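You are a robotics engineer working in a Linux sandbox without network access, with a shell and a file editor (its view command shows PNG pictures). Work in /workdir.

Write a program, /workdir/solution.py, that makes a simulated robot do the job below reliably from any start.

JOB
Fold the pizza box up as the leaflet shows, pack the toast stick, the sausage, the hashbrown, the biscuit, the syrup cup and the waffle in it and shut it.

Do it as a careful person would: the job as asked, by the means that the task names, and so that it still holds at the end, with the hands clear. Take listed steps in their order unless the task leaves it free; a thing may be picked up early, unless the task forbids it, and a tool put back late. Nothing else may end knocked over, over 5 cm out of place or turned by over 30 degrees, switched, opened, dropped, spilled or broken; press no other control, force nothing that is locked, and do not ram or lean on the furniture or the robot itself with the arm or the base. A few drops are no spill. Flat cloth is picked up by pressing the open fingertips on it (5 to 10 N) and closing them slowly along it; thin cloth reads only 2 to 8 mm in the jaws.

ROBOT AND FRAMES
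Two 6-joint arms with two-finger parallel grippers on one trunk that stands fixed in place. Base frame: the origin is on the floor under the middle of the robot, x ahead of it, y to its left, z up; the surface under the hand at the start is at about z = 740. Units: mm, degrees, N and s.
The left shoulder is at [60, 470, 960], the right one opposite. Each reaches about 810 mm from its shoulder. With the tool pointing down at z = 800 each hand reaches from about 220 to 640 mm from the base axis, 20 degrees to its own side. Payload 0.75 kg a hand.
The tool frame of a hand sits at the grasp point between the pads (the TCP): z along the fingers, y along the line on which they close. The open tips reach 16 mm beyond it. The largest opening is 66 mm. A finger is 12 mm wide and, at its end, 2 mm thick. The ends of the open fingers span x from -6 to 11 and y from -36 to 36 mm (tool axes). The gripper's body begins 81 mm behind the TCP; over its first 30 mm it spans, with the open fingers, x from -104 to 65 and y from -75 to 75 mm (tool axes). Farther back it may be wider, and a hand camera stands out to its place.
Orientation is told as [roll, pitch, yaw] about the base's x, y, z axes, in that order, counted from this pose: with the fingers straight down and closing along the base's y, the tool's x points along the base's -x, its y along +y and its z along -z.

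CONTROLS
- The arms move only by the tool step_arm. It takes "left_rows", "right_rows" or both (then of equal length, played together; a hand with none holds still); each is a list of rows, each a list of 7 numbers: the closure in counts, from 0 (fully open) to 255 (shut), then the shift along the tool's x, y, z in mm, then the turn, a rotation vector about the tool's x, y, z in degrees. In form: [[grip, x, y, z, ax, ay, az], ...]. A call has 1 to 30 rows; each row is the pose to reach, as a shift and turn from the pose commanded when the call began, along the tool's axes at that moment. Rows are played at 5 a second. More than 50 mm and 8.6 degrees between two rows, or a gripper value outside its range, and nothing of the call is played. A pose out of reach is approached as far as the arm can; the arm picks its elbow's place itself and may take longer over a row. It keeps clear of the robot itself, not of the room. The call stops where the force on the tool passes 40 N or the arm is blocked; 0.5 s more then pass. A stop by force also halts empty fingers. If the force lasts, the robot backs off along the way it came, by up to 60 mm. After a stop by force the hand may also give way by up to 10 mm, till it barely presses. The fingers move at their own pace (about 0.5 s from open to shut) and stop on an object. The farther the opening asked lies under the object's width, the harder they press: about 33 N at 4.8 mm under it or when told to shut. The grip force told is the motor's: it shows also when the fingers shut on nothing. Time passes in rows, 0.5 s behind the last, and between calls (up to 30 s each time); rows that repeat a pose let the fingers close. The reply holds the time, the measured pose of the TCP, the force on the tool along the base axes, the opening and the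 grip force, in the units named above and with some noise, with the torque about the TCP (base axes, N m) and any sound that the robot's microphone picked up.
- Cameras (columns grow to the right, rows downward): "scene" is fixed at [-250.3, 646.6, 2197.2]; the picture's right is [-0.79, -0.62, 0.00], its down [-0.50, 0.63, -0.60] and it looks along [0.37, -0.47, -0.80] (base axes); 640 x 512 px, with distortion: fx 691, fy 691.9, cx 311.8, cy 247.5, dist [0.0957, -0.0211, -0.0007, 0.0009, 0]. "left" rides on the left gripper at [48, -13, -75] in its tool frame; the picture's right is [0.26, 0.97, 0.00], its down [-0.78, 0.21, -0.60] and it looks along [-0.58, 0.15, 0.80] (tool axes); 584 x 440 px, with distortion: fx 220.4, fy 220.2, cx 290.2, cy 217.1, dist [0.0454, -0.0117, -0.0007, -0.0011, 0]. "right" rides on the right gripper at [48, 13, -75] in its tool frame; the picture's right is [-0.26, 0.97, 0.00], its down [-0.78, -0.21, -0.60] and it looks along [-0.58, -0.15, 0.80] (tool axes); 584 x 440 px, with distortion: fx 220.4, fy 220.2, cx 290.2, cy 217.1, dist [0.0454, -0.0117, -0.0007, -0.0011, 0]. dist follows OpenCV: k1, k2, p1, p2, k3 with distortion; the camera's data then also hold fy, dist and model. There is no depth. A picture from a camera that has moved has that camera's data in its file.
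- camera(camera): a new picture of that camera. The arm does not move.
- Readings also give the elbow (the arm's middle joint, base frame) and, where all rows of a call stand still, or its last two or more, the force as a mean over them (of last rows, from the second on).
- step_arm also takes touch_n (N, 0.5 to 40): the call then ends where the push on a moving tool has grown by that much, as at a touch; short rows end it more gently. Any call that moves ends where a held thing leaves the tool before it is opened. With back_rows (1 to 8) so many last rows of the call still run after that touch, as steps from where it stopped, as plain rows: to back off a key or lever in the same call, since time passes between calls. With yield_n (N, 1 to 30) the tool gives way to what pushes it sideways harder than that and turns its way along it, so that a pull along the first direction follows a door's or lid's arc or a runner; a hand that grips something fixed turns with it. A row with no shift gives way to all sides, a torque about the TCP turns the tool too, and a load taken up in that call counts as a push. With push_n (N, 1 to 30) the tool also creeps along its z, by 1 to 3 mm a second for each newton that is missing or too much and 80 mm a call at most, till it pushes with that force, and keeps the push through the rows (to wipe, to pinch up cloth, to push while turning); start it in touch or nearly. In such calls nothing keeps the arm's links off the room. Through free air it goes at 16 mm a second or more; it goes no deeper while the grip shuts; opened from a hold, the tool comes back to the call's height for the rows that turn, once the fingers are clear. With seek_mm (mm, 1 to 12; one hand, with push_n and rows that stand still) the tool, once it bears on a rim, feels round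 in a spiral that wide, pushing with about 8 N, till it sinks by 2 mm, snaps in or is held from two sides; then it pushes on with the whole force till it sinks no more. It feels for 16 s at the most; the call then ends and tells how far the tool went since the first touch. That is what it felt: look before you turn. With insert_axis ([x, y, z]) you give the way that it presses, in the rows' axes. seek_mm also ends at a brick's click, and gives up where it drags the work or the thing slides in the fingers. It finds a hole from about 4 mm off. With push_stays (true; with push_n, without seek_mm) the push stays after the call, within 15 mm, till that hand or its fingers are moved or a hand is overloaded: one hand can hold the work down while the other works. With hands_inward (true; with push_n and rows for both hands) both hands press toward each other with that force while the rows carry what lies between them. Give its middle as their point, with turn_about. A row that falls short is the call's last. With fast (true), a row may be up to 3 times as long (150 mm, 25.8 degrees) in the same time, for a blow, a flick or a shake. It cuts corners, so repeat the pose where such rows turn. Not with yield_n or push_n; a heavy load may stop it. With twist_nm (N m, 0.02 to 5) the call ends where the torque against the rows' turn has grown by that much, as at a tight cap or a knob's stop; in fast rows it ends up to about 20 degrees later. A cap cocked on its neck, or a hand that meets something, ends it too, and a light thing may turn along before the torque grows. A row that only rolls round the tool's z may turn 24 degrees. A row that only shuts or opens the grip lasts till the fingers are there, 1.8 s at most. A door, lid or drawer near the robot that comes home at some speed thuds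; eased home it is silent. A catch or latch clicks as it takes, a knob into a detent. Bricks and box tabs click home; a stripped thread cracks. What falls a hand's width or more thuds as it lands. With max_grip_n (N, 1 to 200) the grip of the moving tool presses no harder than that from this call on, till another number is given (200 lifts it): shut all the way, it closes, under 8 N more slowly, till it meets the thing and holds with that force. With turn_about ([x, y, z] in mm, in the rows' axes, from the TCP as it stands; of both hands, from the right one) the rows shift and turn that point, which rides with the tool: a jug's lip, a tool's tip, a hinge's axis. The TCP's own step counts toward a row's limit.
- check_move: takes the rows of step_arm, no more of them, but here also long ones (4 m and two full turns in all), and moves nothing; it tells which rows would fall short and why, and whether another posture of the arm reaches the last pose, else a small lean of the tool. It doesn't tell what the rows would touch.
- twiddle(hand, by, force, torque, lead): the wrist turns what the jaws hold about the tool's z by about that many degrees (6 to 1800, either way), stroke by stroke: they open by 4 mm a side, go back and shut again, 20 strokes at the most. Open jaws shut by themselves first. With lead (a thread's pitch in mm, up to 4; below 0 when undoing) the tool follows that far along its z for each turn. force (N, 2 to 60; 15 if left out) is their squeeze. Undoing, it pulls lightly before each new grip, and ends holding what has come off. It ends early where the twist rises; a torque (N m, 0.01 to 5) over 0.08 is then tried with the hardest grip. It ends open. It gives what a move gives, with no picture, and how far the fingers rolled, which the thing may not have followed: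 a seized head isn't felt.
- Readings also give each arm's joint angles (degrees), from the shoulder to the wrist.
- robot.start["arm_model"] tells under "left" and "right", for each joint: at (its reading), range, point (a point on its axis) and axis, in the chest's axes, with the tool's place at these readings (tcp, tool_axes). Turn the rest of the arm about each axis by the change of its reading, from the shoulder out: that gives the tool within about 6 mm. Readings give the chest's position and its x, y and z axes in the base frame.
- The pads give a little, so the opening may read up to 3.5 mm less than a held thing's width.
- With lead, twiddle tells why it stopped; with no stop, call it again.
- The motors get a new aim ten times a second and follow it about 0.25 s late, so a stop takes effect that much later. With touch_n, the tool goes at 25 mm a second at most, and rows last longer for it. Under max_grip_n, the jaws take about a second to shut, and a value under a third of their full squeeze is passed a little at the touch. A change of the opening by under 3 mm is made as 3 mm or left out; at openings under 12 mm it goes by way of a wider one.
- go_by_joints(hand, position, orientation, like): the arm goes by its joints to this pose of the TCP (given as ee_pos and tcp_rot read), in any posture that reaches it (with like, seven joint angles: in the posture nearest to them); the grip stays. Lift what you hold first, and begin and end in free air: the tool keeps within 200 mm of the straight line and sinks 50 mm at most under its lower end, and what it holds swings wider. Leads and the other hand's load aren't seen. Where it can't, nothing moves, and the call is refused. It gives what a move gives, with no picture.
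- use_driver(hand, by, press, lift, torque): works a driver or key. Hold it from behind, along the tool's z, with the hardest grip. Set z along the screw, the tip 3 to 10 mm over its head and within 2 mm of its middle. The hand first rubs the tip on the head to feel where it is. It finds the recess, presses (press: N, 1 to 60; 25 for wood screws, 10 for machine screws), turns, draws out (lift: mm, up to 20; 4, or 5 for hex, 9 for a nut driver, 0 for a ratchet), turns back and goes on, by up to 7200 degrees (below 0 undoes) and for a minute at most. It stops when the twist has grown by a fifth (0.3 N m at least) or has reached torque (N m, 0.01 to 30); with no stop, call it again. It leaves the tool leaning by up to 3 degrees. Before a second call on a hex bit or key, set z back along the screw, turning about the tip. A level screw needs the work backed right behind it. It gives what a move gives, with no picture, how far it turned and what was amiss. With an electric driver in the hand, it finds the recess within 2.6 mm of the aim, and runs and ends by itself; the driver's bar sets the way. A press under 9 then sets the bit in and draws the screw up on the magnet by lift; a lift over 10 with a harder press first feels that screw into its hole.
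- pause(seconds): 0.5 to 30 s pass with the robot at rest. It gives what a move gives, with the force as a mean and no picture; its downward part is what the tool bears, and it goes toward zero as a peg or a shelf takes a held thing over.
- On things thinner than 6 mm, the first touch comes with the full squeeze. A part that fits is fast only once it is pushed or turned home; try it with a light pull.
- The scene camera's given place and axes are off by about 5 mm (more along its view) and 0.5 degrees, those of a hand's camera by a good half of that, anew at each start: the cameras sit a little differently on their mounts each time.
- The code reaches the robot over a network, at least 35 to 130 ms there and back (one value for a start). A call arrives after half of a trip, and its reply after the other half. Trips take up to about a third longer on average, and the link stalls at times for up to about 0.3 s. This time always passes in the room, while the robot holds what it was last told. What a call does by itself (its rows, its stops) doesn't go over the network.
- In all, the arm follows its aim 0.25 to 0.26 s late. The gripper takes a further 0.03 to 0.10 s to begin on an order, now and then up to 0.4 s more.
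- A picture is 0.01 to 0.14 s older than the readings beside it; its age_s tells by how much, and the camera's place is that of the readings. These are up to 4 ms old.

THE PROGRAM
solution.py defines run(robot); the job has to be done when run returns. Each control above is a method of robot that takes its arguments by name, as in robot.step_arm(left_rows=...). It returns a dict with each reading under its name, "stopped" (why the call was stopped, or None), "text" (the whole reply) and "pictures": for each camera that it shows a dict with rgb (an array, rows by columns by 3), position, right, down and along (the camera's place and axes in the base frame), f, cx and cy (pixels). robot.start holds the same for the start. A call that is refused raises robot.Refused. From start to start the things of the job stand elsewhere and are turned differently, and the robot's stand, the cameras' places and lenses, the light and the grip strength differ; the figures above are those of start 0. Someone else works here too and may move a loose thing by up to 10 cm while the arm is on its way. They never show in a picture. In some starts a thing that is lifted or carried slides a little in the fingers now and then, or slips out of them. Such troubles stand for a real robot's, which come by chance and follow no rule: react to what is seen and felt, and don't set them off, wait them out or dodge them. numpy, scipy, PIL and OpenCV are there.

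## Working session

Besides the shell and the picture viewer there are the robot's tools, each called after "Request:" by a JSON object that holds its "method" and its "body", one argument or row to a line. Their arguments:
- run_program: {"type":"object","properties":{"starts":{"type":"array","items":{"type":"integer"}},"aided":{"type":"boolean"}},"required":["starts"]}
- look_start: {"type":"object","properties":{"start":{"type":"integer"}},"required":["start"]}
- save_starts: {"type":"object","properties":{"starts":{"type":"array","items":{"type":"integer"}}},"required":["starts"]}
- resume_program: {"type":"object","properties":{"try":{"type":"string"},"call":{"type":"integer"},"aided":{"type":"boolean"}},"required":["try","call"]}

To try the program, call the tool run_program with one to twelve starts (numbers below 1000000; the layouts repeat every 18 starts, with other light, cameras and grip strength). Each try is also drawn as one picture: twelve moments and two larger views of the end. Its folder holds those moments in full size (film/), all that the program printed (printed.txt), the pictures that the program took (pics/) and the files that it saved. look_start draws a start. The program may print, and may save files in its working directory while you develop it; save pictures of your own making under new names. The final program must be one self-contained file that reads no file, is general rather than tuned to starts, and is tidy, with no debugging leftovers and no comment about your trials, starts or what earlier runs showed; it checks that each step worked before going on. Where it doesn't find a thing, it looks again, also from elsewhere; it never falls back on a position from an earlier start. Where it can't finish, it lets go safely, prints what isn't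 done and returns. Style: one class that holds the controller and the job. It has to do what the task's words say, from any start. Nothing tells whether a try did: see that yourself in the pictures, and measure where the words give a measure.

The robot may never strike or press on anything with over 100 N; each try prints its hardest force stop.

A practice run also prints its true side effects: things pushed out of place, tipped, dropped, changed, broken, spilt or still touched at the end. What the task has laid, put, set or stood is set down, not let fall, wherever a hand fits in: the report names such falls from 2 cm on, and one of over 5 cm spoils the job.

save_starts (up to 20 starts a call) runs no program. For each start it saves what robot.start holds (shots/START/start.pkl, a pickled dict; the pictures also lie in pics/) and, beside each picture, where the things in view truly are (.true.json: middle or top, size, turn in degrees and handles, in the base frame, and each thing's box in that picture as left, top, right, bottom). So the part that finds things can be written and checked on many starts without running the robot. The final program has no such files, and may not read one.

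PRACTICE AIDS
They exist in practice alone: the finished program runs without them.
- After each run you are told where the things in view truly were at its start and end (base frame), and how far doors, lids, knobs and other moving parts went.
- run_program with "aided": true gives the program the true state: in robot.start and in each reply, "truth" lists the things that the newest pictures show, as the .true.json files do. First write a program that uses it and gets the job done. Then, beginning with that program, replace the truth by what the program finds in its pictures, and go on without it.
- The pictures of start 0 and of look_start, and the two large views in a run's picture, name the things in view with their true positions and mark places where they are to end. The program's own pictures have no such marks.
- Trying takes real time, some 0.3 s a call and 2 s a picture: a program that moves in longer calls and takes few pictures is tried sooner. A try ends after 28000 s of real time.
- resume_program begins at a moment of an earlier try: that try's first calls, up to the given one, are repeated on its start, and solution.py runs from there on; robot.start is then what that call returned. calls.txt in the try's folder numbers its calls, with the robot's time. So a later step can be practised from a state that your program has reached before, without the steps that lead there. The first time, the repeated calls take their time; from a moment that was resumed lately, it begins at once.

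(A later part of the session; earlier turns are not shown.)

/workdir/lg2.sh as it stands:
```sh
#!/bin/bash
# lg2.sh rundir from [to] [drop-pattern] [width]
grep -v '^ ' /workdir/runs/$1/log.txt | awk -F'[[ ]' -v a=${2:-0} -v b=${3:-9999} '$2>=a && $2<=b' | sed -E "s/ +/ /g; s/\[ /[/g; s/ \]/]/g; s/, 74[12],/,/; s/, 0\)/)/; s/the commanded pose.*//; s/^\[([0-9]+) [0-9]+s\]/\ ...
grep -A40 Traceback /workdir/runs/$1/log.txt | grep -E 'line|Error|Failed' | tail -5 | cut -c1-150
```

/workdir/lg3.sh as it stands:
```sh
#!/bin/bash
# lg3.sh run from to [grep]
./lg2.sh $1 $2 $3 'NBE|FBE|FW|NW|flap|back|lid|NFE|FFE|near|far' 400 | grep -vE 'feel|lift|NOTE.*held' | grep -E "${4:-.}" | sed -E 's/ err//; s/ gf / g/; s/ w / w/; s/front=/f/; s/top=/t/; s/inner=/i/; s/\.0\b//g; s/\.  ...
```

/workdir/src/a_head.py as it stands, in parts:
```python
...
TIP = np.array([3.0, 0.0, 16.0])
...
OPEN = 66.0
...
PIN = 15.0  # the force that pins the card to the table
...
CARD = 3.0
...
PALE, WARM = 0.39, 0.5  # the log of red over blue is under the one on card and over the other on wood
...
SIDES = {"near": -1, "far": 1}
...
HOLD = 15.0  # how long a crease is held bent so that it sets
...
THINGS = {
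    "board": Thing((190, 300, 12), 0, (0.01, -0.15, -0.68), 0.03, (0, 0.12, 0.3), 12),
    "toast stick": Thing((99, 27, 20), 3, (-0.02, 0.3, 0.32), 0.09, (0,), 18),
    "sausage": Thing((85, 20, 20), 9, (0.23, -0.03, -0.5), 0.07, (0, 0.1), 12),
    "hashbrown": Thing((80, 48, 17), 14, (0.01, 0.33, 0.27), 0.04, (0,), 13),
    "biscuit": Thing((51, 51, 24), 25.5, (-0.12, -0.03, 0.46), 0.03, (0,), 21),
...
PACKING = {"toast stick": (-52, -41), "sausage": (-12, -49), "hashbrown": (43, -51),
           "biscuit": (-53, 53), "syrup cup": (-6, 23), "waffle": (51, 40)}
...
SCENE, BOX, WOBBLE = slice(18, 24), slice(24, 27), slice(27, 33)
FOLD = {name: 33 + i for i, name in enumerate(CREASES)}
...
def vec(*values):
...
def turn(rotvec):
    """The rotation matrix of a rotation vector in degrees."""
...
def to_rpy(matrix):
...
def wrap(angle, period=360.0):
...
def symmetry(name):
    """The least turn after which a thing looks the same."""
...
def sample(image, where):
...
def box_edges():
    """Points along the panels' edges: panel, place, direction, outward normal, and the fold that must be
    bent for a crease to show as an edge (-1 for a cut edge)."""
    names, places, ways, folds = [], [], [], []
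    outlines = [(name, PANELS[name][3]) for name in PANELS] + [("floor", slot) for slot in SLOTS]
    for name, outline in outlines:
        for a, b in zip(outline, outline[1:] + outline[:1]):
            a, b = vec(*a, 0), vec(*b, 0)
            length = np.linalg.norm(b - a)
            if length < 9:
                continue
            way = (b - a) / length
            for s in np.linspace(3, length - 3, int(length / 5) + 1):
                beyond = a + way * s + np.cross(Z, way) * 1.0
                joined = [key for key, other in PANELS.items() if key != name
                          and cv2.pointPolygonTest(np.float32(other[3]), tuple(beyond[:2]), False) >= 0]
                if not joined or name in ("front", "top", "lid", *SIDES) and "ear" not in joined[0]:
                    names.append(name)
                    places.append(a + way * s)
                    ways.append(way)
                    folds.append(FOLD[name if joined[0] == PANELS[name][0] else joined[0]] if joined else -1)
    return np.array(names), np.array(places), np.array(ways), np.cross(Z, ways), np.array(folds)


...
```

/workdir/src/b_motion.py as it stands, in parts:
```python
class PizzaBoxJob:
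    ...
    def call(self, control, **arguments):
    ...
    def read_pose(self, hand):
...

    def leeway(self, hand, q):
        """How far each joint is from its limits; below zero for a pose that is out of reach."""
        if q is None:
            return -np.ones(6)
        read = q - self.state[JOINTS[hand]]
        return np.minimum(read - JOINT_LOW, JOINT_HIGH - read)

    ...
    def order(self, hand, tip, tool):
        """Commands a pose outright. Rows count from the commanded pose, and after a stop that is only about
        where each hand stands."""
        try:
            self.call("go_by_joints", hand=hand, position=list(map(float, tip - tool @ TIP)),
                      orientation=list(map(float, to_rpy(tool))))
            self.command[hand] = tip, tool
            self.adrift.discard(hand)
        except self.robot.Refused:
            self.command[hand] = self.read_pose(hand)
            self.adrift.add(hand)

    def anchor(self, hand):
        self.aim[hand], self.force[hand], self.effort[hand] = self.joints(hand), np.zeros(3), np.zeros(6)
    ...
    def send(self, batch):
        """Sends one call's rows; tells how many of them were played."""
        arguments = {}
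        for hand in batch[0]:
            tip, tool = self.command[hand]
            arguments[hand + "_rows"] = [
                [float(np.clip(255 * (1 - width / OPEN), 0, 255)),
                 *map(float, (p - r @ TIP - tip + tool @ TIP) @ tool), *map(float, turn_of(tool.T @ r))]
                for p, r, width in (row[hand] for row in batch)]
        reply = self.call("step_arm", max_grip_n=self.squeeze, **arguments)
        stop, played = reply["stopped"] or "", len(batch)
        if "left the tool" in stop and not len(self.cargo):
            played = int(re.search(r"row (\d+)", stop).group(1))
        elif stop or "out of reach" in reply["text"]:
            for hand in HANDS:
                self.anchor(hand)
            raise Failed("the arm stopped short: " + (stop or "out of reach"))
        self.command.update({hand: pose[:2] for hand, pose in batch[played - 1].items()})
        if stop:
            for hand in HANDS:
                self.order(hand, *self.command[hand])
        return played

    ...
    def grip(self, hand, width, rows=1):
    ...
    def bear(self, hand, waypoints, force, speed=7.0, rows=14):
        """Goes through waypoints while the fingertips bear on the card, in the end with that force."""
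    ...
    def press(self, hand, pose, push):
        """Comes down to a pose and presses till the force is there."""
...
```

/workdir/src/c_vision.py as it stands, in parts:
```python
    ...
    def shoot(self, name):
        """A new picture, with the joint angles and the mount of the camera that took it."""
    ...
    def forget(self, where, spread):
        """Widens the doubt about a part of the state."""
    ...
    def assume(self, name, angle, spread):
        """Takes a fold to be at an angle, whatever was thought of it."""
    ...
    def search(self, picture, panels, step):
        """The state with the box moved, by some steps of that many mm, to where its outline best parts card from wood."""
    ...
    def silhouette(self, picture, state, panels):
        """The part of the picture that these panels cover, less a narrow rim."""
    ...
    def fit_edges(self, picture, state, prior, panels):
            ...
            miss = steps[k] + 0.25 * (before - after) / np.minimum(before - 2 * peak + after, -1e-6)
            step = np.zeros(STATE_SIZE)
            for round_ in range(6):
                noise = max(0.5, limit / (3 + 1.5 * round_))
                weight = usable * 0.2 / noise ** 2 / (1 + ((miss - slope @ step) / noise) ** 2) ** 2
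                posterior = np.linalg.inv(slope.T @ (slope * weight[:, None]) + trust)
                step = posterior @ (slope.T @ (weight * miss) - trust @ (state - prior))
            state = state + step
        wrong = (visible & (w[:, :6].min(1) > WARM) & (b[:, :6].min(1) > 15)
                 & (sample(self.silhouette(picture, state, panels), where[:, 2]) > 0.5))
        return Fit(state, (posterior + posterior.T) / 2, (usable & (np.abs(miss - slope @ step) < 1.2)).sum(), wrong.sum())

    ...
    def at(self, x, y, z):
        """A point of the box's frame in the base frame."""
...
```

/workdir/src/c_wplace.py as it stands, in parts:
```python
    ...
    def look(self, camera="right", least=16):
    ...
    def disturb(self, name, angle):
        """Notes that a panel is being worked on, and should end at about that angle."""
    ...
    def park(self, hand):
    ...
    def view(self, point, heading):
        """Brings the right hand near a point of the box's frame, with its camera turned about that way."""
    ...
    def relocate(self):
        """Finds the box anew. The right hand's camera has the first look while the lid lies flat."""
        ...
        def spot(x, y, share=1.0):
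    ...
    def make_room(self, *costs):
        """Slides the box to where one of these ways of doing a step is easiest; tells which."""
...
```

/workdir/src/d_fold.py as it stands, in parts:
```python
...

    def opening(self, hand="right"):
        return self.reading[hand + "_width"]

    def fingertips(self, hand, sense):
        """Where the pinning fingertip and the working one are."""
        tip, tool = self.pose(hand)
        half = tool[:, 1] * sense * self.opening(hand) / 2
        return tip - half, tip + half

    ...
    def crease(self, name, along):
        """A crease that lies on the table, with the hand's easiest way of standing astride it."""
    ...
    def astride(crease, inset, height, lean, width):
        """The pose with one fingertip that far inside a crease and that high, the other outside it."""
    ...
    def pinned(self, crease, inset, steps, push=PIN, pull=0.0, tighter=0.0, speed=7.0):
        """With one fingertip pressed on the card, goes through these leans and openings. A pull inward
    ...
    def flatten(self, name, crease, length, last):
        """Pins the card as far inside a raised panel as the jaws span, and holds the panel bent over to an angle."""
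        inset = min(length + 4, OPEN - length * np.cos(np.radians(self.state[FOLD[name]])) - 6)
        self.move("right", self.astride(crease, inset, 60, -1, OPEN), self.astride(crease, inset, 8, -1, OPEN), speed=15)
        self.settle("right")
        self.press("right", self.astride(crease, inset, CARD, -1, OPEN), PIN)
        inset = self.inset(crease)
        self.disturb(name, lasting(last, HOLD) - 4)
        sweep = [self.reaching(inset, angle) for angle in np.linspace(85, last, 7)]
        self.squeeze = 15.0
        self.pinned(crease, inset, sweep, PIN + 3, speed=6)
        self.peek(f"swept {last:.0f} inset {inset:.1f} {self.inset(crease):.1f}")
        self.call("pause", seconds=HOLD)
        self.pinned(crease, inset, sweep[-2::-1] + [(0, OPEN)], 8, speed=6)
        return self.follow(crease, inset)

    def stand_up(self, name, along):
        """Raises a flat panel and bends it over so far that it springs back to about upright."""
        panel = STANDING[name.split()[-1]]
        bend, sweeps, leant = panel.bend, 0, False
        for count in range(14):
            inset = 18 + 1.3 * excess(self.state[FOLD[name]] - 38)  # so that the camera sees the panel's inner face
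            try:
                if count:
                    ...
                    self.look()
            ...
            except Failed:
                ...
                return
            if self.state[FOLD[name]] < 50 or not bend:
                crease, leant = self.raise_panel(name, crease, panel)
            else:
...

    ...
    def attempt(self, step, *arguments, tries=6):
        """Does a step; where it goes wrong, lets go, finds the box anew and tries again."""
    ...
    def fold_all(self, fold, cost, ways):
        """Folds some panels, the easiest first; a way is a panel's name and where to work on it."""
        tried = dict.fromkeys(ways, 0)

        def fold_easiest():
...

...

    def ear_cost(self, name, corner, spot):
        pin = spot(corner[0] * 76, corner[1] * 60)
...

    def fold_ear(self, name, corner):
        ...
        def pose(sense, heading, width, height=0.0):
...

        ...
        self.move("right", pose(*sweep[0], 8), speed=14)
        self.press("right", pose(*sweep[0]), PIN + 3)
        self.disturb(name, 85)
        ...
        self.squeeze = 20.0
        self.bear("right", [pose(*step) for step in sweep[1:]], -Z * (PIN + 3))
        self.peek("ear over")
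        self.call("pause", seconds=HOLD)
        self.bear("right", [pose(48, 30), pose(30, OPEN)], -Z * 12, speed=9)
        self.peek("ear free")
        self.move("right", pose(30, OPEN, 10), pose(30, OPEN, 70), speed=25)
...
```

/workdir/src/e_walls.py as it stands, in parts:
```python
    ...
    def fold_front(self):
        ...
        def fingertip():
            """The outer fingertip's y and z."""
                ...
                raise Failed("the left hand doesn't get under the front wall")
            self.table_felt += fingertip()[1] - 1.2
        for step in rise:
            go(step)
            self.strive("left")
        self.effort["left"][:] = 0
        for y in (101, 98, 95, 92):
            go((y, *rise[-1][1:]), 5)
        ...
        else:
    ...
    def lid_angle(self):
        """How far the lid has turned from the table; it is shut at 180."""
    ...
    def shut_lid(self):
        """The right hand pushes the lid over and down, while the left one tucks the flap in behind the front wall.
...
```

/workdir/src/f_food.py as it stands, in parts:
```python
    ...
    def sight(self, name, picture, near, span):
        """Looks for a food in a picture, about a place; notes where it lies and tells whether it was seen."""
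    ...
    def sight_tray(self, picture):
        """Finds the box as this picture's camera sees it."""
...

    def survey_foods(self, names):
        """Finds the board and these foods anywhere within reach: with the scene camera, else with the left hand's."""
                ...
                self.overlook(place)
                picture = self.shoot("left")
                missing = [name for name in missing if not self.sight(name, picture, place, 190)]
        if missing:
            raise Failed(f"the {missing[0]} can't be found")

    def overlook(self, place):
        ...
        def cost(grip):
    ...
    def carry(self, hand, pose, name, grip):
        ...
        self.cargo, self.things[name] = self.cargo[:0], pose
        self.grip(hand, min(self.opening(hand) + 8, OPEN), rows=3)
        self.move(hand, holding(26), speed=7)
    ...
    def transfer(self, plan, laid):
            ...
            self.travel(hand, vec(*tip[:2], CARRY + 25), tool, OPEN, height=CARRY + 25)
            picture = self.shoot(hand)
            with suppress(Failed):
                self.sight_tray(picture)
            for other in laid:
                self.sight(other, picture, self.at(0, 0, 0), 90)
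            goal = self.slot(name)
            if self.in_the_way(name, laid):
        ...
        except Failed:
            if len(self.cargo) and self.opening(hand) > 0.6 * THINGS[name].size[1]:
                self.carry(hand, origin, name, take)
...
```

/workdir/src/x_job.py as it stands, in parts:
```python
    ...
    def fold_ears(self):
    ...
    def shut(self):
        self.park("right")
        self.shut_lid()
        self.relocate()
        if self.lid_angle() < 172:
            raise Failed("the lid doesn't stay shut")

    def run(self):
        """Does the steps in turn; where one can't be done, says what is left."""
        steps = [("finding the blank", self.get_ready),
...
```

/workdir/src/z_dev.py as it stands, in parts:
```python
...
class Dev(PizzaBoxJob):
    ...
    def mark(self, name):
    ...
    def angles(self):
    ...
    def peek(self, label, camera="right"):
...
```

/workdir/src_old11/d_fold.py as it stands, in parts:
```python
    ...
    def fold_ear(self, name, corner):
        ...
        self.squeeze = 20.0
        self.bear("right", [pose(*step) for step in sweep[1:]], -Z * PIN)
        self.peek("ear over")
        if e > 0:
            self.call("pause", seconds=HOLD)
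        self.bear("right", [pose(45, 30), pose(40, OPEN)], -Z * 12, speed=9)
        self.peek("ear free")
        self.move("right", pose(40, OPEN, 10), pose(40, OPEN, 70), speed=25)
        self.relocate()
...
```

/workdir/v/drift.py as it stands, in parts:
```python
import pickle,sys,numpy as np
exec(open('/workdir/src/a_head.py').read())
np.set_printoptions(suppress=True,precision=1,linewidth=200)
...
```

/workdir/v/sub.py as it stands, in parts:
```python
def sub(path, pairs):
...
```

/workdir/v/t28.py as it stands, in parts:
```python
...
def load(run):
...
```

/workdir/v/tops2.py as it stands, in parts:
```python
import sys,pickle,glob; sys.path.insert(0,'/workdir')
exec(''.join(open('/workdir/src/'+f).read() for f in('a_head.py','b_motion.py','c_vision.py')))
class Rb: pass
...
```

```bash
cd /workdir; f(){ grep -E 'table|pinch' runs/079_start$1/log.txt | awk -F'[][ ]' -v a=$2 -v b=$3 '$2>a && $2<b' | sed -E 's/ tip .* err/ err/; s/box.*//; s/\.0\b//g;' | cut -c1-100; }; f 264 556 580; f 264 737 747; echo; f 247 785 815; f 247 983 992; python3 v/t35.py 079_start264:1176:1191:right 079_start264:1506:1523:right | cut -c1-200
```

```text
[559 1181s] table 0.65 card 2.43 err [-0.1 -1.2  0.1] w 66 gf 0.1 F [-0.4 -1.2 17. ] 
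[561 1184s] pinch 59.9 inset 15.9 err [-0.1 -1.2 -0.2] w 59.7 gf 10.5 F [ 3.1  2.2 21.8] 
[573 1206s] table 0.35 card 2.57 err [-0.1  0.  -0.1] w 65.7 gf 0.1 F [-0.2 -0.2 13.2] 
[575 1209s] pinch 59.6 inset 15 err [ 0.6 -0.1 -0.4] w 59.7 gf 11.4 F [ 2.8  2.6 28.4] 
[741 1513s] table 0.28 card 2.49 err [-0.1 -0.  -0.4] w 66 gf 0.1 F [ 0.4 -2.3 15.9] 
[743 1516s] pinch 59.9 inset 14.4 err [ 1.5  0.2 -0.2] w 59.7 gf 11.7 F [ 3.3 -0.7 22.5] 

[788 1643s] table 0.17 card 2.54 err [-0.  -0.7 -0.4] w 65.7 gf 0 F [-0.1  0.5 13.3] 
[790 1645s] pinch 59.8 inset 15.6 err [ 0.4 -0.5 -0.7] w 58.5 gf 12.4 F [-0.5  0.5 19.6] 
[808 1681s] table 0.09 card 2.38 err [ 1.2 -1.7 -0.6] w 65.7 gf 0.3 F [-0.3  0.9 12.2] 
[810 1684s] pinch 61 inset 16.9 err [ 0.7 -1.5 -0.7] w 59.4 gf 12 F [-1.2  1.5 22. ] 
[986 2025s] table -0.04 card 2.55 err [ 0.  -0.7 -0.5] w 65.4 gf 0.4 F [ 0.  -1.8 15.7] 
[988 2028s] pinch 59.6 inset 15.1 err [ 0.2 -0.7 -0.6] w 57.9 gf 12 F [-0.1 -1.2 27.1] 
079_start264:1176:1191:right
1178.0 6 [ 142.6 -225.     5.8] [  76.8 -224.9   11.4] along [-0.09, 0.0, -1.0] err [ 0.9  0.2 -0.5] w 66.0 gf 0.0 ask [0. 0. 0.] F [-0.1  0.5 -1.1]
1180.0 7 [ 141.4 -226.3    0.6] [  76.3 -225.8    6.3] along [-0.09, -0.0, -1.0] err [ 0.  -0.9  0.6] w 65.3 gf 0.1 ask [  0.   0. -12.] F [-1.4 -1.5  8.8]
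1181.3 4 [ 141.9 -226.6    3.2] [  75.9 -226.     3.1] along [0.0, 0.0, -1.0] err [-0.1 -1.2  0.1] w 66.0 gf 0.1 ask [ -0.1  -0.2 -17.6] F [-0.4 -1.2 17. ]
1182.7 4 [ 141.7 -226.5    0.5] [  76.  -225.9    3. ] along [-0.04, -0.0, -1.0] err [-0.1 -1.  -0. ] w 65.7 gf 0.0 ask [ -0.1  -0.2 -25. ] F [ 1.6  0.5 23.4]
1184.0 4 [ 135.7 -226.7    0.6] [  76.1 -226.     2.8] along [-0.04, -0.0, -1.0] err [-0.1 -1.2 -0.2] w 59.7 gf 10.5 ask [ -2.1  -0.2 -25.4] F [ 3.1  2.2 21.8]
1186.6 10 [ 125.4 -226.6   12.4] [  76.8 -226.     3. ] along [0.19, -0.01, -0.98] err [-3.8 -1.2 -1.5] w 49.5 gf 0.0 ask [ -1.9   0.2 -27.2] F [-1.6 -1.6 23.1]
1188.4 6 [ 116.8 -227.3   23.2] [  76.5 -226.9    3.4] along [0.44, -0.01, -0.9] err [-4.7 -2.  -3.5] w 44.9 gf 0.1 ask [ -2.6  -0.4 -21.9] F [-0.8 -2.7 15.2]
1190.4 7 [ 107.  -227.8   34.1] [  76.3 -227.6    3.1] along [0.71, -0.01, -0.7] err [-2.4 -2.6 -4.8] w 43.6 gf 0.1 ask [ -3.2  -1.3 -22.2] F [ 1.6 -0.  15.4]
079_start264:1506:1523:right
1506.1 17 [ 141.  -265.    62.7] [  75.  -264.7   62.6] along [0.0, 0.0, -1.0] err [1.  0.1 0.7] w 66.0 gf 0.0 ask [0. 0. 0.] F [ 0.3 -1.2  0.5]
1508.3 6 [ 141.9 -264.4    7.7] [  76.2 -264.    13.5] along [-0.09, 0.0, -1.0] err [0.5 1.3 1.5] w 66.0 gf 0.1 ask [0. 0. 0.] F [-0.7 -1.  -0.9]
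1509.5 3 [ 141.6 -265.6    5.8] [  75.9 -265.5   11.7] along [-0.09, -0.0, -1.0] err [ 0.2 -0.  -0.4] w 66.0 gf 0.1 ask [0. 0. 0.] F [-0.6 -0.4 -0.4]
1511.4 7 [ 141.7 -266.1    0.3] [  76.3 -265.4    5.8] along [-0.08, -0.0, -1.0] err [ 0.5 -0.2  0.2] w 65.7 gf 0.0 ask [  0.   0. -12.] F [-0.9 -1.6 12.4]
1512.8 4 [ 141.6 -266.     2.4] [  75.6 -265.4    2.8] along [-0.01, 0.0, -1.0] err [-0.  -0.1 -0.4] w 66.0 gf 0.1 ask [ -0.1  -0.1 -14.7] F [ 0.4 -2.3 15.9]
1514.1 4 [ 141.7 -265.5    0.2] [  75.7 -265.4    2.8] along [-0.04, 0.0, -1.0] err [ 0.1  0.1 -0.3] w 66.0 gf 0.0 ask [ -0.2  -0.3 -23. ] F [ 0.8 -2.9 21.6]
1515.5 4 [ 136.9 -265.6    0.5] [  77.3 -265.3    2.9] along [-0.04, 0.0, -1.0] err [ 1.5  0.1 -0.2] w 59.7 gf 11.7 ask [ -2.1  -0.8 -24.9] F [ 3.3 -0.7 22.5]
1518.0 10 [ 134.6 -265.6   14.2] [  77.  -265.4    3. ] along [0.19, -0.0, -0.98] err [ 1.2  0.  -0.6] w 58.7 gf 11.2 ask [ -2.1  -0.8 -26.1] F [ 3.6 -1.4 24.6]
1519.8 6 [ 124.1 -266.    24.6] [  81.5 -265.5    3.6] along [0.44, -0.01, -0.9] err [ 1.8 -0.2 -2.7] w 47.5 gf 0.0 ask [ -1.9  -0.9 -19.6] F [4.1 1.6 8.7]
1521.7 7 [ 111.4 -266.1   33.9] [  81.9 -265.8    3.8] along [0.71, -0.01, -0.7] err [ 2.9 -0.5 -4.5] w 42.2 gf 0.0 ask [ -1.7  -0.5 -21.6] F [ 3.4  3.  12.4]
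```

```bash
cd /workdir; for r in runs/079_*; do echo -n "${r: -3}: "; grep -E '\] crease' $r/log.txt | sed -E 's/.*crease ([a-z]+)( wing)? (-?[0-9]+) .* (-?[0-9]+)$/\1\2 \4/; s/ wing/W/' | awk '{if($1!=p){printf " | %s",$1;p=$1}; printf " %s",$2}'; echo; done | cut -c1-260
```

```text
234:  | far 0 10 25 38 68 85 | near 0 10 27 70 86 | inner 0 4 12 14 20 25 34 62 | nearW 0 0 14 36 76 98 | farW 0 12 33 66 98 | flap 0 12 26 36 71
235:  | near 0 3 12 25 46 69 82 | far 0 5 22 37 69 84 | inner 0 8 12 16 20 27 58 | farW 0 4 14 30 70 94 | nearW 0 8 24 33 70 97 | flap 0 14 27 73
236:  | near 0 11 29 70 88 | far 0 10 27 68 84 | inner 0 7 14 20 25 35 40 59 | nearW 0 1 15 40 75 97 | farW 0 6 27 64 96 | flap 0 18 33 68
242:  | far 0 9 27 43 70 86 | near 0 16 33 69 88 | inner 0 7 13 19 27 61 | nearW 0 15 40 81 96 | farW 0 13 37 77 98 | flap 0 17 33 70
243:  | near 0 13 32 70 88 | far 0 8 22 38 70 84 | inner 0 6 10 13 17 23 30 39 64 | nearW 0 16 40 75 94 | farW 0 13 35 67 95 | flap 0 19 34 67
247:  | near 0 19 36 72 86 | far 0 9 23 36 66 0 23 39 20 19 41 20 19 37 19 35 62 69 84 | inner 0 7 12 18 24 30 55 | nearW 0 1 0 0 1 0 0 0 0 0 0 0 -3 -1 3 13 23 35 70 97 | farW 0 5 0 1 2 5 30 68 96 | flap 0 17 29 64
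248:  | near 0 10 28 48 73 88 | far 0 10 29 69 85 | inner 0 7 13 20 27 34 55 | nearW 0 11 35 68 95 | farW 0 -1 31 64 97 | flap 0 25 42 39 61
255:  | far 0 8 21 36 70 85 | near 0 12 30 68 86 | inner 0 7 15 25 39 28 15 24 32 63 | farW 0 7 27 38 72 96 | nearW 0 12 31 65 94 | flap 0 13 28 34 72
259:  | far 0 9 25 37 71 85 | near 0 10 27 41 68 85 | inner 0 4 9 15 20 25 37 61 | farW 0 10 32 65 96 | nearW 0 4 27 67 96 | flap 0 18 28 63
262:  | near 0 15 34 69 87 | far 0 9 26 37 69 84 | inner 0 4 11 17 21 26 32 71
264:  | far 0 9 23 36 72 84 | near 0 9 27 67 81 | inner 0 6 12 17 23 29 66 | nearW 0 -1 3 18 49 71 97 | farW 0 14 -1 0 -1 0 -1 5 8 -1 5 -1 -1 -1 4 15 29 48 71 96 | flap 0 18 32 62
268:  | near 0 10 28 67 84 | far 0 7 20 34 69 85 | inner 0 -1 7 13 16 21 30 73 | farW 0 11 32 65 95 | nearW 0 13 29 63 97 | flap 0 19 32 65
```

```bash
cd /workdir; for r in runs/07[89]_*; do echo -n "${r: -12}: "; grep -E '\] go \[.* 52\. +66\.\]|heard: click|RETRY close' $r/log.txt | sed -E 's/.*go \[ *([0-9]+).*/\1/; s/.*heard.*/ck/; s/.*RETRY close_front (.{28}).*/(\1)/' | tr '\n' ' '; echo; done; ./lg3.sh 079_start247 596 625 . | cut -c1-140
```

```text
078_start234: (the front wall doesn't come ) 100 ck 
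078_start235: 99 ck 
078_start236: 105 (the arm stopped short: stopp) (the arm stopped short: stopp) 106 (the arm stopped short: stopp) 
078_start238: 102 (the arm stopped short: stopp) 103 ck 
078_start239: 103 ck 
078_start240: 94 (the arm stopped short: stopp) 94 (the arm stopped short: out o) 
078_start242: (the left hand's camera doesn) (the front wall doesn't come ) (the front wall doesn't come ) (the front wall doesn't come ) (the front wall doesn't come ) 
078_start243: 101 (the arm stopped short: stopp) 102 ck 
078_start245: 101 ck 
078_start247: 102 ck 
078_start248: 102 (the front wall's tabs aren't) 101 ck 
078_start249: 106 (the arm stopped short: stopp) 
079_start234: 104 ck 
079_start235: 104 ck 
079_start236: 104 ck 
079_start242: (the left hand's camera doesn) 102 ck 
079_start243: 102 ck 
079_start247: 103 (the arm stopped short: stopp) 101 ck 
079_start248: 103 (the front wall's tabs aren't) 100 ck 
079_start255: 97 ck 
079_start259: 93 ck 
079_start262: [382 855s] RETRY close_front the front wall isn't up [391 878s] RETRY close_front the box can't be found (the left hand doesn't get un) (the left hand doesn't get un) (the left hand doesn't get un) 
079_start264: 105 ck 
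079_start268: 103 ck 
596 go [124 40 46 66] [126.7 39.2] [2.2 2.6 -1.4] w66 g0 F [1.7 1.4 -3.9] (360,-257,-2) f57 t2 i45
597 go [115 43 50 66] [114.3 47.7] [2.2 -0.6 4.5] w66 g0 F [3.8 -1 -3.4] (360,-257,-2) f76 t2 i45
598 go [107 44 53 66] [106.5 50.5] [1.3 -0.7 6.6] w66 g0.1 F [-1.3 3.7 -0.2] (360,-257,-2) f86 t2 i45
599 go [103 43 54 66] [102.9 42.3] [0.4 -0.3 -1.4] w66 g0.1 F [-0.4 3.2 0.2] (360,-257,-2) f90 t2 i47
600 go [101 43 54 66] [102 43.3] [0.1 0.8 -0.3] w66 g0 F [-2.3 7.4 -0.7] (360,-257,-2) f90 t2 i47
601 go [103 41 52 66] [102.3 42.2] [1 -0.7 1.2] w66 g0.1 F [-0.9 3.3 -0.2] (360,-257,-2) f90 t2 i47
602 go [103 41 52 54] [104.4 38.5] [1.3 1.2 -2.4] w54.6 g0.7 F [-0.1 0.6 0.2] (360,-257,-3) f87 t4 i60
603 go [103 41 52 45] [103.3 38.5] [-0 0.4 -2.5] w45 g1 F [0.9 0.9 -0.8] (360,-257,-3) f88 t4 i64
604 go [103 41 52 37] [101.8 41.4] [0.6 -1.3 0.7] w37.8 g1.2 F [2.2 -1 1.8] (360,-257,-3) f90 t4 i63
605 go [103 41 52 30] [103.5 40.7] [1.8 0.4 -0.1] w30.6 g1.4 F [1.4 -0.2 3.5] (360,-257,-3) f88 t6 i77
606 go [103 41 52 24] [103.2 41] [1.8 0 0.4] w24.9 g3.1 F [-0.9 2.1 6] (360,-257,-3) f89 t8 i89
607 go [103 41 52 20] [102.7 43.3] [1.6 -0.5 2.7] w21 g3.9 F [-0.8 4 7.9] (360,-257,-3) f89 t7 i95
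610 MARK clamped call 610
615 push (58,58) 0 [1.3 0.3 -0.3] w43.8 g0.1 F [-0.5 -0 -0.2] (361,-267,-2) f75 t5 i109
615 press 10 [103.2 41.5] [2.4 0.2 0.9] w21 g6.1 F [2.2 -3 0.7] (361,-267,-2) f75 t5 i109
619 push (60,40) 1 [5.1 1.9 5.9] w44.1 g0.8 F [0 -3.4 7] (364,-262,-2) f79 t6 i116
619 press 10 [105.4 39.3] [2.2 2.3 -1.4] w21 g1.5 F [0.9 0.5 4.4] (364,-262,-2) f79 t6 i116
620 NOTE ['stopped in row 6 (right hand): the force on the tool passed its limit at 40 N (the readings are from after the stop); 
622 RETRY close_front the arm stopped short: stopped in row 6 (right hand): the force on the tool passed its limit at 40 N (the reading
  File "solution.py", line 466, in play
  File "solution.py", line 477, in send
  File "solution.py", line 2255, in call
    if self.reading['time_s'] > 3400: raise TimeoutError
TimeoutError
```

```bash
cd /workdir; python3 - <<'E'
exec(open('/workdir/v/sub.py').read())
sub('b_motion.py',[
('''        try:
            self.call("go_by_joints", hand=hand, position=list(map(float, tip - tool @ TIP)),
                      orientation=list(map(float, to_rpy(tool))))
            self.command[hand] = tip, tool
            self.adrift.discard(hand)
        except self.robot.Refused:
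            self.command[hand] = self.read_pose(hand)
            self.adrift.add(hand)
''','''        with suppress(self.robot.Refused):
            for _ in range(3):
                if not self.call("go_by_joints", hand=hand, position=list(map(float, tip - tool @ TIP)),
                                 orientation=list(map(float, to_rpy(tool))))["stopped"]:
                    self.command[hand] = tip, tool
                    self.adrift.discard(hand)
                    return
        self.command[hand] = self.read_pose(hand)
        self.adrift.add(hand)
'''),
('''        if "left the tool" in stop and not len(self.cargo):
            played = int(re.search(r"row (\\d+)", stop).group(1))
''','''        if "left the tool" in stop and (not len(self.cargo) or any(map(self.holds, batch[0]))):
            played = int((re.findall(r"row (\\d+)", stop) or [played])[0])
'''),
('''    def leeway(self, hand, q):''','''    def opening(self, hand="right"):
        return self.reading[hand + "_width"]

    def holds(self, hand):
        """Whether the jaws press on something as thick as a food."""
        return self.opening(hand) > 12 and self.reading[hand + "_gripper_force"] > 1.2

    def leeway(self, hand, q):'''),
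])
sub('c_vision.py',[
('''        wrong = (visible & (w[:, :6].min(1) > WARM) & (b[:, :6].min(1) > 15)
                 & (sample(self.silhouette(picture, state, panels), where[:, 2]) > 0.5))
''','''        wooden = (w > np.interp(b, [35, 55], [0.66, WARM])) & (b > 15)  # card in shade is rather warm too
        wrong = visible & wooden[:, :6].all(1) & (sample(self.silhouette(picture, state, panels), where[:, 2]) > 0.5)
''')])
sub('a_head.py',[('name in ("front", "top", "lid", *SIDES) and','name in ("front", "top", "back", "lid", *SIDES) and')])
sub('d_fold.py',[
('''    def opening(self, hand="right"):
        return self.reading[hand + "_width"]

''',''),
('''        self.press("right", self.astride(crease, inset, CARD, -1, OPEN), PIN)
        inset = self.inset(crease)
        self.disturb(name, lasting''','''        self.press("right", self.astride(crease, inset, CARD, -1, OPEN), PIN + 7)
        inset = self.inset(crease)
        self.disturb(name, lasting'''),
('''        self.pinned(crease, inset, sweep, PIN + 3, speed=6)
        self.peek(f"swept {last:.0f} inset {inset:.1f} {self.inset(crease):.1f}")
''','''        self.pinned(crease, inset, sweep, PIN + 2, pull=2, speed=6)
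        self.peek(f"swept {last:.0f} inset {inset:.1f} {self.inset(crease):.1f}")
        if self.inset(crease) < inset - 9:  # the pin has slipped, and the box has been drawn in under it
            self.state[BOX][:2] -= 12 * crease.out[:2]
            self.forget(BOX, [14, 14, 2])
'''),
('''        bend, sweeps, leant = panel.bend, 0, False
''','''        bend, sweeps, leant, angles = panel.bend, 0, False, []
'''),
('''                return
            if self.state[FOLD[name]] < 50 or not bend:''','''                return
            angles.append(self.state[FOLD[name]])
            if count > 2 and angles[-1] < angles[-4] + 5:
                break
            if self.state[FOLD[name]] < 50 or not bend:'''),
(('        tried = dict.fromkeys(ways, 0)\n','    def ear_cost'),'''        tried = {way: [] for way in ways}

        def price(way, spot):
            """The cost of a way, which is higher about the box's places at which it has failed."""
            return cost(*way, spot) + sum(6 + 18 * (np.linalg.norm(spot(0, 0) - place, axis=1) < 25) for place in tried[way])

        def fold_easiest():
            way = list(tried)[self.make_room(*[partial(price, way) for way in tried])]
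            tried[way].append(self.state[BOX][:2].copy())
            fold(*way)
            return way[0]

        while tried:
            done = self.attempt(fold_easiest)
            tried = {way: places for way, places in tried.items() if way[0] != done}
            self.mark(done.replace(" ", "_"))

'''),
('''pose(*sweep[0]), PIN + 3)''','''pose(*sweep[0]), PIN + 1)'''),
('''        self.bear("right", [pose(*step) for step in sweep[1:]], -Z * (PIN + 3))
        self.peek("ear over")
        self.call("pause", seconds=HOLD)
        self.bear("right", [pose(48, 30), pose(30, OPEN)], -Z * 12, speed=9)
''','''        self.bear("right", [pose(*step) for step in sweep[1:]], -Z * PIN)
        self.bear("right", [pose(*sweep[-1])] * 3, -Z * 6)
        self.peek("ear over")
        self.call("pause", seconds=HOLD)
        self.squeeze = 8.0
        self.bear("right", [pose(48, 30), pose(30, OPEN)], -Z * 8, speed=9)
'''),
])
sub('e_walls.py',[
('''            self.table_felt += fingertip()[1] - 1.2
        for step in rise:''','''            self.table_felt += fingertip()[1] - 1.2
        self.assume("front", 46, 11)
        for step in rise:'''),
('for y in (101, 98, 95, 92):','for y in range(101, 84, -3):'),
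])
sub('f_food.py',[
('''        self.grip(hand, min(self.opening(hand) + 8, OPEN), rows=3)''',
 '''        self.grip(hand, min(max(self.opening(hand), THINGS[name].size[1]) + 7, OPEN), rows=3)'''),
('''    def survey_foods(self, names):''','''    def sight_laid(self, hand, names):
        """Looks from a hand over the box for the box and these foods in it; what doesn't show stays as it was known."""
        picture = self.shoot(hand)
        with suppress(Failed):
            self.sight_tray(picture)
        for name in names:
            self.sight(name, picture, self.at(0, 0, 0), 90)

    def survey_foods(self, names):'''),
('''            picture = self.shoot(hand)
            with suppress(Failed):
                self.sight_tray(picture)
            for other in laid:
                self.sight(other, picture, self.at(0, 0, 0), 90)
''','''            self.sight_laid(hand, laid)
'''),
('''                picture = self.shoot("left")
                self.sight_tray(picture)
                for name in PACKING:
                    self.sight(name, picture, self.things[name], 30)
''','''                self.sight_laid("left", PACKING)
'''),
('if len(self.cargo) and self.opening(hand) > 0.6 * THINGS[name].size[1]:','if len(self.cargo) and self.holds(hand):'),
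])
sub('x_job.py',[
('''        self.shut_lid()
        self.relocate()
        if self.lid_angle() < 172:
''','''        self.shut_lid()
        self.park("left")
        self.view((0, -225, 120), 105)  # from low behind, a lid that gapes shows against the table
        self.look(least=30)
        self.park("right")
        if self.lid_angle() < 172:
''')])
E
cat v/sub.py; cat mk.sh; cat exp/full.py; ls exp | tail -3; sed -n '/def price/,/ear_cost/p' src/d_fold.py | tail -8
```

```text
def sub(path, pairs):
    path='/workdir/src/'+path
    s=open(path).read()
    for a,b in pairs:
        if isinstance(a,tuple):
            i=s.index(a[0]); k=s.index(a[1],i) if a[1] else len(s); s=s[:i]+b+s[k:]
        else:
            assert s.count(a)==1,(path,a,s.count(a)); s=s.replace(a,b)
    open(path,'w').write(s)
#!/bin/bash
# usage: mk.sh experiment.py [resume mark files...]
cd /workdir
e=$1; shift
R="["; for m in "$@"; do R="$R'/workdir/$m',"; done; R="$R]"
{ cat src/[a-x]_*.py; echo; echo "RESUME = $R"; cat src/z_dev.py; echo; cat exp/common.py; echo; cat exp/$e; } > solution.py
python3 -m py_compile solution.py
for m in "$@"; do python3 -c "
import pickle;print('$m: resume at call',pickle.load(open('$m','rb'))['calls'])"; done
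date
def experiment(j):
    j.run()
e8.py
e9.py
full.py
            return way[0]

        while tried:
            done = self.attempt(fold_easiest)
            tried = {way: places for way, places in tried.items() if way[0] != done}
            self.mark(done.replace(" ", "_"))

    def ear_cost(self, name, corner, spot):
```

```bash
cd /workdir; cat > exp/ears2.py <<'E'
def experiment(j):
    j.fold_ears()
E
./mk.sh ears2.py runs/079_start243/mark_stage3.pkl
```

```text
runs/079_start243/mark_stage3.pkl: resume at call 147
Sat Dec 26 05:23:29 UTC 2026
```

Request:
{"method": "resume_program", "body": {
  "try": "079_start243",
  "call": 147,
  "aided": true
}}

```text
start 243: the program ran to its end; ended at 477 s after 59 calls; force stops 0; side effects: none; picture: runs/080_start243/film.png
truly, at the start (base frame, mm): pizza box middle [427.0, -320.0, 741.0], turned 157.0 degrees; toast stick middle [315.0, 9.0, 762.0], turned -4.0 degrees; pizza box inside top [427.0, -322.0, 743.0], turned 157.0 degrees; sausage middle [311.0, 70.0, 762.0], turned -9.0 degrees; hashbrown middle [285.0, 153.0, 760.0], turned 82.0 degrees; biscuit middle [374.0, 144.0, 764.0], turned -6.0 degrees; syrup cup middle [295.0, 248.0, 763.0], turned -6.0 degrees; waffle middle [384.0, 230.0, 760.0], turned -3.0 degrees; pizza box right front ear middle [365.0, -154.0, 741.0], turned to -0.0 degrees (shut 90.0, open 0.0); pizza box right side middle [314.0, -271.0, 741.0], turned to 0.0 degrees (shut 90.0, open 0.0); pizza box front wall middle [478.0, -202.0, 741.0], turned to -0.0 degrees (shut 90.0, open 0.0); pizza box wall top middle [490.0, -175.0, 741.0], turned to -0.0 degrees (shut 90.0, open 0.0); pizza box inner wall middle [502.0, -148.0, 741.0], turned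 to 0.0 degrees (shut 90.0, open 0.0); serving board middle [327.0, 123.0, 746.0], turned -6.0 degrees; pizza box left front ear middle [591.0, -252.0, 741.0], turned to -0.0 degrees (shut 90.0, open 0.0); pizza box right back ear middle [264.0, -388.0, 741.0], turned to 0.0 degrees (shut 90.0, open 0.0)
truly, at the end (base frame, mm): pizza box middle [429.0, -309.0, 741.0], turned 162.0 degrees; toast stick middle [315.0, 9.0, 762.0], turned -4.0 degrees; pizza box inside top [428.0, -311.0, 743.0], turned 162.0 degrees; sausage middle [311.0, 70.0, 762.0], turned -9.0 degrees; hashbrown middle [285.0, 153.0, 760.0], turned 82.0 degrees; biscuit middle [374.0, 144.0, 764.0], turned -6.0 degrees; syrup cup middle [295.0, 248.0, 763.0], turned -6.0 degrees; waffle middle [384.0, 230.0, 760.0], turned -3.0 degrees; pizza box left back ear middle [471.0, -428.0, 775.0], turned to 85.9 degrees (shut 90.0, open 0.0); pizza box right back ear middle [331.0, -383.0, 771.0], turned to 86.0 degrees (shut 90.0, open 0.0); pizza box back wall middle [390.0, -432.0, 741.0], turned to 0.0 degrees (shut 90.0, open 0.0); pizza box left side middle [528.0, -341.0, 767.0], turned to 72.8 degrees (shut 90.0, open 0.0); pizza box right side middle [334.0, -279.0, 768.0], turned to 83.3 degrees (shut 90.0, open 0.0); pizza box left front ear middle [533.0, -236.0, 775.0], turned to 83.2 degrees (shut 90.0, open 0.0); pizza box right front ear middle [392.0, -192.0, 771.0], turned to 85.0 degrees (shut 90.0, open 0.0); pizza box lid middle [352.0, -549.0, 741.0], turned to -0.0 degrees (shut 90.0, open 0.0)
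truly, parts that move: pizza box right front ear turns from 90 (shut) to 0 (open) degrees: -0 at the start, -27.9 to 144 on the way, 85 at the end; pizza box right side turns from 90 (shut) to 0 (open) degrees: 0 at the start, 0 to 148.1 on the way, 83.3 at the end; pizza box front wall turns from 90 (shut) to 0 (open) degrees: -0 at the start, -0 to 0.5 on the way, 0.3 at the end; pizza box wall top turns from 90 (shut) to 0 (open) degrees: -0 at the start, -0 to -0 on the way, -0 at the end; pizza box inner wall turns from 90 (shut) to 0 (open) degrees: 0 at the start, 0 to 0 on the way, -0 at the end; pizza box left front ear turns from 90 (shut) to 0 (open) degrees: -0 at the start, -14.3 to 140.8 on the way, 83.2 at the end; pizza box right back ear turns from 90 (shut) to 0 (open) degrees: 0 at the start, -28.3 to 144.8 on the way, 86 at the end; pizza box left lid wing turns from 90 (shut) to 0 (open) degrees: 0 at the start, 0 to 0.1 on the way, 0.1 at the end
```

```bash
cd /workdir; for r in runs/079_*; do echo -n "${r: -3}: "; grep -E '\] (plan|gripped|lowered)' $r/log.txt | sed -E 's/.*plan ([0-9]+) ([a-z]{3})[a-z ]* (l|r)[a-z]+ \[.*\] \[.*\] \[ *(-?[0-9]+)\.[0-9]* +(-?[0-9]+).*/|\2-\3\1(\4,\5)/; s/.*gripped.*/g/; s/.*lowered.*/l/' | tr -d '\n' | sed -E 's/\((-52,-41|-12,-49|43,-51|-53,53|-6,23|51,40|-5[12],-4[01]|-1[12],-4[89]|4[23],-5[01]|-5[23],5[23]|-[56],2[23]|5[01],[34][09])\)//g; s/gl//g'; echo; done; for r in runs/079_*; do echo -n "${r: -3}: "; python3 - $r <<'E'
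import sys,pickle,numpy as np
exec(open('/workdir/v/lib.py').read())
m=pickle.load(open(sys.argv[1]+'/mark_end.pkl','rb')); t=m['truth']; b=t['pizza box']
R=turn(Z*(b['yaw']-180))
print(*[f"{n[:4]} {np.round(((vec(*t[n]['centre'])-b['centre'])@R)[:2]-PACKING[n]).astype(int).tolist()} {int(wrap(t[n]['yaw']-b['yaw']-90,symmetry(n)))}" for n in PACKING])
E
done
```

```text
234: l|toa-r13|sau-r18|has-l53(27,213)|has-r11|bis-r14|syr-l27|waf-r42
235: l|toa-l14|sau-l19|has-l59|bis-l10|syr-l7|bis-l11|syr-l6|waf-l22
236: l|toa-l105(18,34)|toa-r0|sau-l64(-11,31)|sau-r0|has-l64(17,27)|has-r8|bis-l18|syr-l16|syr-l16|waf-l59
242: l|toa-r0|sau-r6|has-r20|bis-r19|syr-l43(-50,212)g|syr-r2|waf-l57(-50,212)|waf-r14
243: l|toa-r3|sau-r22|has-r26|bis-r33|syr-l36|waf-l62(-39,170)|waf-r22
247: l|toa-r60|toa-r60|sau-l63(-34,188)|sau-r7|has-l83(17,34)|has-r0|bis-l48|syr-l23|waf-l62(-42,161)|waf-r21
248: l|toa-l68(10,31)|toa-r0|sau-l67(95,214)|sau-r23|has-l66(95,213)|has-r20|bis-l49|syr-l23|waf-l62
255: l|toa-r43|sau-l54(-13,43)|sau-r1|has-l59(-28,195)|has-r20|bis-l18|syr-l16|waf-l59
259: l|toa-l19|sau-l23|has-l54(-63,159)|has-r15|sau-r29|bis-l12|syr-l10|waf-l35
262: 
264: l|toa-l59(-13,28)|toa-r0|sau-l58(-13,29)|sau-r0|has-l67(16,27)|has-r0|bis-l24|syr-l18|waf-l61
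268: l|toa-l20|sau-l55(-120,130)|sau-r15|has-l63(24,32)|has-r8|bis-l14|syr-l12|bis-r10|syr-l12|waf-l35
234: toas [1, -1] 0 saus [0, 0] 0 hash [0, 1] -1 bisc [-4, 2] 4 syru [6, -5] 5 waff [5, 0] -1
235: toas [0, 5] -3 saus [6, 3] 0 hash [3, 5] -3 bisc [-1, 4] 0 syru [-1, 4] 2 waff [3, 0] -1
236: toas [3, -2] 0 saus [3, 0] 1 hash [3, 3] 0 bisc [3, -3] 0 syru [-1, 1] -2 waff [-1, 3] 0
242: toas [0, 0] -1 saus [0, -1] 0 hash [3, 8] 2 bisc [-1, 5] 3 syru [2, 3] -7 waff [-2, 1] 0
243: toas [0, 4] 0 saus [1, 1] 0 hash [1, 2] 0 bisc [1, 3] -6 syru [-3, -5] -7 waff [0, 6] 0
247: toas [-1, 2] 0 saus [2, -3] 1 hash [2, 2] 0 bisc [-4, 5] 2 syru [0, 4] 2 waff [1, 7] 1
248: toas [-2, -3] 1 saus [-1, 0] 0 hash [-1, 2] 0 bisc [1, -3] 7 syru [0, -3] 4 waff [1, 1] 0
255: toas [0, -1] 1 saus [0, -2] 0 hash [2, -2] 0 bisc [-3, 1] -6 syru [5, -3] -7 waff [3, 6] -3
259: toas [1, -3] 0 saus [-1, -3] 0 hash [1, -4] 0 bisc [1, -5] -3 syru [4, 1] -5 waff [2, 2] -1
262: toas [33, 374] -12 saus [53, 377] -17 hash [85, 393] 74 bisc [160, 202] 1 syru [226, 296] 1 waff [140, 194] -11
264: toas [-1, -4] 0 saus [0, -3] 0 hash [1, -5] 0 bisc [3, 2] 6 syru [-2, 4] 7 waff [-1, 2] 0
268: toas [-4, 3] -1 saus [1, 0] -1 hash [1, 0] -1 bisc [1, 2] -3 syru [2, -2] -6 waff [-1, -1] -1
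```

```bash
cd /workdir; cat runs/07[89]_*/log.txt | grep -o "heard: [a-z,]*" | sort | uniq -c; for r in runs/079_*; do grep -E 'wing held' $r/log.txt | sed -E "s/^/${r: -3} /; s/(front|top|inner|near|far|[NF]FE)=[-0-9]+ ?//g" | cut -c1-190; done; grep -E 'look|wing|RETRY|pin tray' runs/079_start248/log.txt | awk -F'[][ ]' '$2>720 && $2<800' | cut -c1-150; grep -h 'stopped in row.*force' runs/079_start{234,236,248,255}/log.txt | grep NOTE | cut -c1-60; ./lg3.sh 079_start255 660 675 . | cut -c1-130;  ./lg3.sh 079_start234 290 302 . | cut -c1-130; ./lg3.sh 079_start236 255 266 . | cut -c1-130; ./lg3.sh 079_start248 52 65 . | cut -c1-130
```

```text
     19 heard: click,
234 [662 1430s] wing held tip [  90.3 -261.7   22.4] err [-0.2  0.3  0.4] w 2.3 gf 13.3 F [-0.3  0.5 -0.1] box (362, -157, 741, 12, 0) FW=93
235 [676 1487s] wing held tip [ -90.5 -262.4   20.8] err [ 0.  -0.4 -1.2] w 2.3 gf 14.5 F [-2.1 -2.4  0.6] box (403, -33, 741, 2, 0) NW=93 
236 [662 1435s] wing held tip [ -89.3 -262.4   22.3] err [ 1.2 -0.4  0.3] w 2.4 gf 14.6 F [-3.1  0.1  1.4] box (389, -132, 741, 7, 0) NW=93 
242 [647 1472s] wing held tip [  89.7 -263.5   21.3] err [-0.8 -1.5 -0.7] w 2.2 gf 14.8 F [ 0.1 -1.5  0.2] box (382, -203, 741, 6, 0) flap=70 FW=92
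243 [750 1648s] wing held tip [ -89.5 -263.6   22.4] err [ 1.  -1.6  0.4] w 2.4 gf 14.0 F [-1.7 -0.9  2.5] box (393, -149, 741, 5, 0) NW=93
247 [1292 2635s] wing held tip [ -91.1 -263.    23.2] err [-0.6 -1.   1.2] w 2.4 gf 12.9 F [-1.4 -0.   2.3] box (393, -161, 741, 3, 0) NW=93 
248 [757 1662s] wing held tip [ -88.9 -262.9   23. ] err [ 1.6 -0.9  1. ] w 10.4 gf 13.1 F [-0.8 -0.9  4.1] box (372, -161, 741, 17, 0) flap=64 NW=150 
248 [791 1771s] wing held tip [ -88.6 -262.3   22.8] err [ 1.9 -0.3  0.8] w 2.2 gf 17.4 F [-2.3 -0.2  0.6] box (370, -155, 741, 17, 0) NW=94 
255 [733 1561s] wing held tip [ -91.  -263.8   21.2] err [-0.5 -1.8 -0.8] w 2.3 gf 13.7 F [-2.3  0.   0. ] box (392, -111, 741, 5, 0) NW=92
259 [648 1389s] wing held tip [ -87.3 -261.7   23.7] err [3.2 0.3 1.7] w 2.4 gf 12.4 F [ 1.9  3.3 -0.4] box (385, -65, 741, 3, 0) NW=90
264 [894 1849s] wing held tip [ -90.2 -263.2   21.6] err [ 0.3 -1.2 -0.4] w 2.3 gf 15.0 F [-2.1 -0.2  0.8] box (392, -118, 741, 4, 0) NW=93
268 [644 1434s] wing held tip [ -89.  -262.6   21.6] err [ 1.5 -0.6 -0.4] w 2.3 gf 13.6 F [-2.4 -0.4  1.2] box (414, -66, 741, 4, 0) NW=92 
[723 1547s] look right 63/0 d [-1.4 -1.6 -0.7] flap=62~2/64 NBE=87~2/79
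[725 1552s] look right 36/0 d [-1.3 -1.8 -0.8] flap=61~2/64 NBE=87~2/79
[731 1570s] look right 145/0 d [-2.2  2.2 -0.1] top=83~0/78 inner=97~0/101 NBE=87~2/79
[732 1574s] pin tray (-1, (0, 34, 5.0), 30, -10)
[753 1648s] wing (-1, -1) 0.39944015592272747
[757 1662s] wing held tip [ -88.9 -262.9   23. ] err [ 1.6 -0.9  1. ] w 10.4 gf 13.1 F [-0.8 -0.9  4.1] box (372, -161, 741, 17, 0) NFE=90 front=90 to
[757 1662s] RETRY fold_back the wing isn't between the fingers
[765 1681s] look right 125/0 d [-1.6  1.  -0.9] top=83~0/79 inner=97~0/100 FBE=92~2/101
[766 1686s] pin tray (-1, (-20, 22, 5.0), 30, -10)
[787 1760s] wing (-1, -1) 0.5495865294071571
[791 1771s] wing held tip [ -88.6 -262.3   22.8] err [ 1.9 -0.3  0.8] w 2.2 gf 17.4 F [-2.3 -0.2  0.6] box (370, -155, 741, 17, 0) near=90 NFE=90 fron
[298 648s] NOTE ['stopped in row 2 (right hand): the force o
[262 591s] NOTE ['stopped in row 7 (right hand): the force o
[61 110s] NOTE ['stopped in row 3 (right hand): the force on
[161 327s] NOTE ['stopped in row 10 (right hand): the force 
[669 1404s] NOTE ['stopped in row 2 (right hand): the force 
664 pinch 55.4 inset 15 [0.2 0.5 1.5] w53.1 g6.1 F [-1.8 -0.7 15.5] (460,-259,-24)
667 rolled 34 44.8 inset 11.3 [-1.9 -1.3 -0.1] w37.4 g8.4 F [-0.7 -3.7 8.3] (466,-249,-24)
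668 pinch 36.4 inset 11 [-1.6 -7.1 3.2] w37.4 g7.8 F [-1.6 -5.5 22.6] (466,-249,-24)
669 NOTE ['stopped in row 2 (right hand): the force on the tool passed its limit at 45 N (the readings are from after the stop); 
671 RETRY fold_easiest the arm stopped short: stopped in row 2 (right hand): the force on the tool passed its limit at 45 N (the r
675 look right 137/0 d [-3.3 5.5 0.3] t83~0/79 i97~0/100~4/nan~4/82
675 place [0 0 0] 15 15 now 15 room 30
293 pinch 62.6 inset 13.6 [-0.3 -0.8 0.2] w60.3 g6.4 F [-1 0.8 19.1] (373,-473,16) t3 i22
296 rolled 34 53.5 inset 6.2 [-1.8 4.1 -2.7] w44.7 g8.1 F [-0.5 6 13.3] (375,-477,16) t12 i52
297 pinch 43.7 inset 6.3 [-1.8 10.1 1.2] w44.7 g7 F [-3 7.5 23.1] (375,-478,16) t9 i55
298 NOTE ['stopped in row 2 (right hand): the force on the tool passed its limit at 40 N (the readings are from after the stop); 
300 RETRY fold_easiest the arm stopped short: stopped in row 2 (right hand): the force on the tool passed its limit at 40 N (the r
255 look right 62/0 d [-3.6 3.3 0.2] 
255 crease inner 0 1 0 34 20
259 pinch 61.7 inset 11.4 [1.7 -1 0] w59.8 g8.1 F [3.2 3.2 13.8] (515,-459,4) t1 i19
262 NOTE ['stopped in row 7 (right hand): the force on the tool passed its limit at 40 N (the readings are from after the stop); 
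264 RETRY fold_easiest the arm stopped short: stopped in row 7 (right hand): the force on the tool passed its limit at 40 N (the r
56 pinch 61.5 inset 14.2 [1.9 1 -0.6] w56.6 g7.6 F [0.7 1.6 13.4] (508,-282,-23)
59 rolled 46 44.7 inset 14.8 [0.4 2.1 -0.8] w43.4 g5.5 F [-3.2 -2 17.1] (508,-282,-23)
60 pinch 42.4 inset 14.4 [-0.3 2.3 0] w37 g4 F [-3.4 1.4 12.2] (508,-282,-23)
61 NOTE ['stopped in row 3 (right hand): the force on the tool passed its limit at 40 N (the readings are from after the stop); 
63 RETRY fold_easiest the arm stopped short: stopped in row 3 (right hand): the force on the tool passed its limit at 40 N (the re
```

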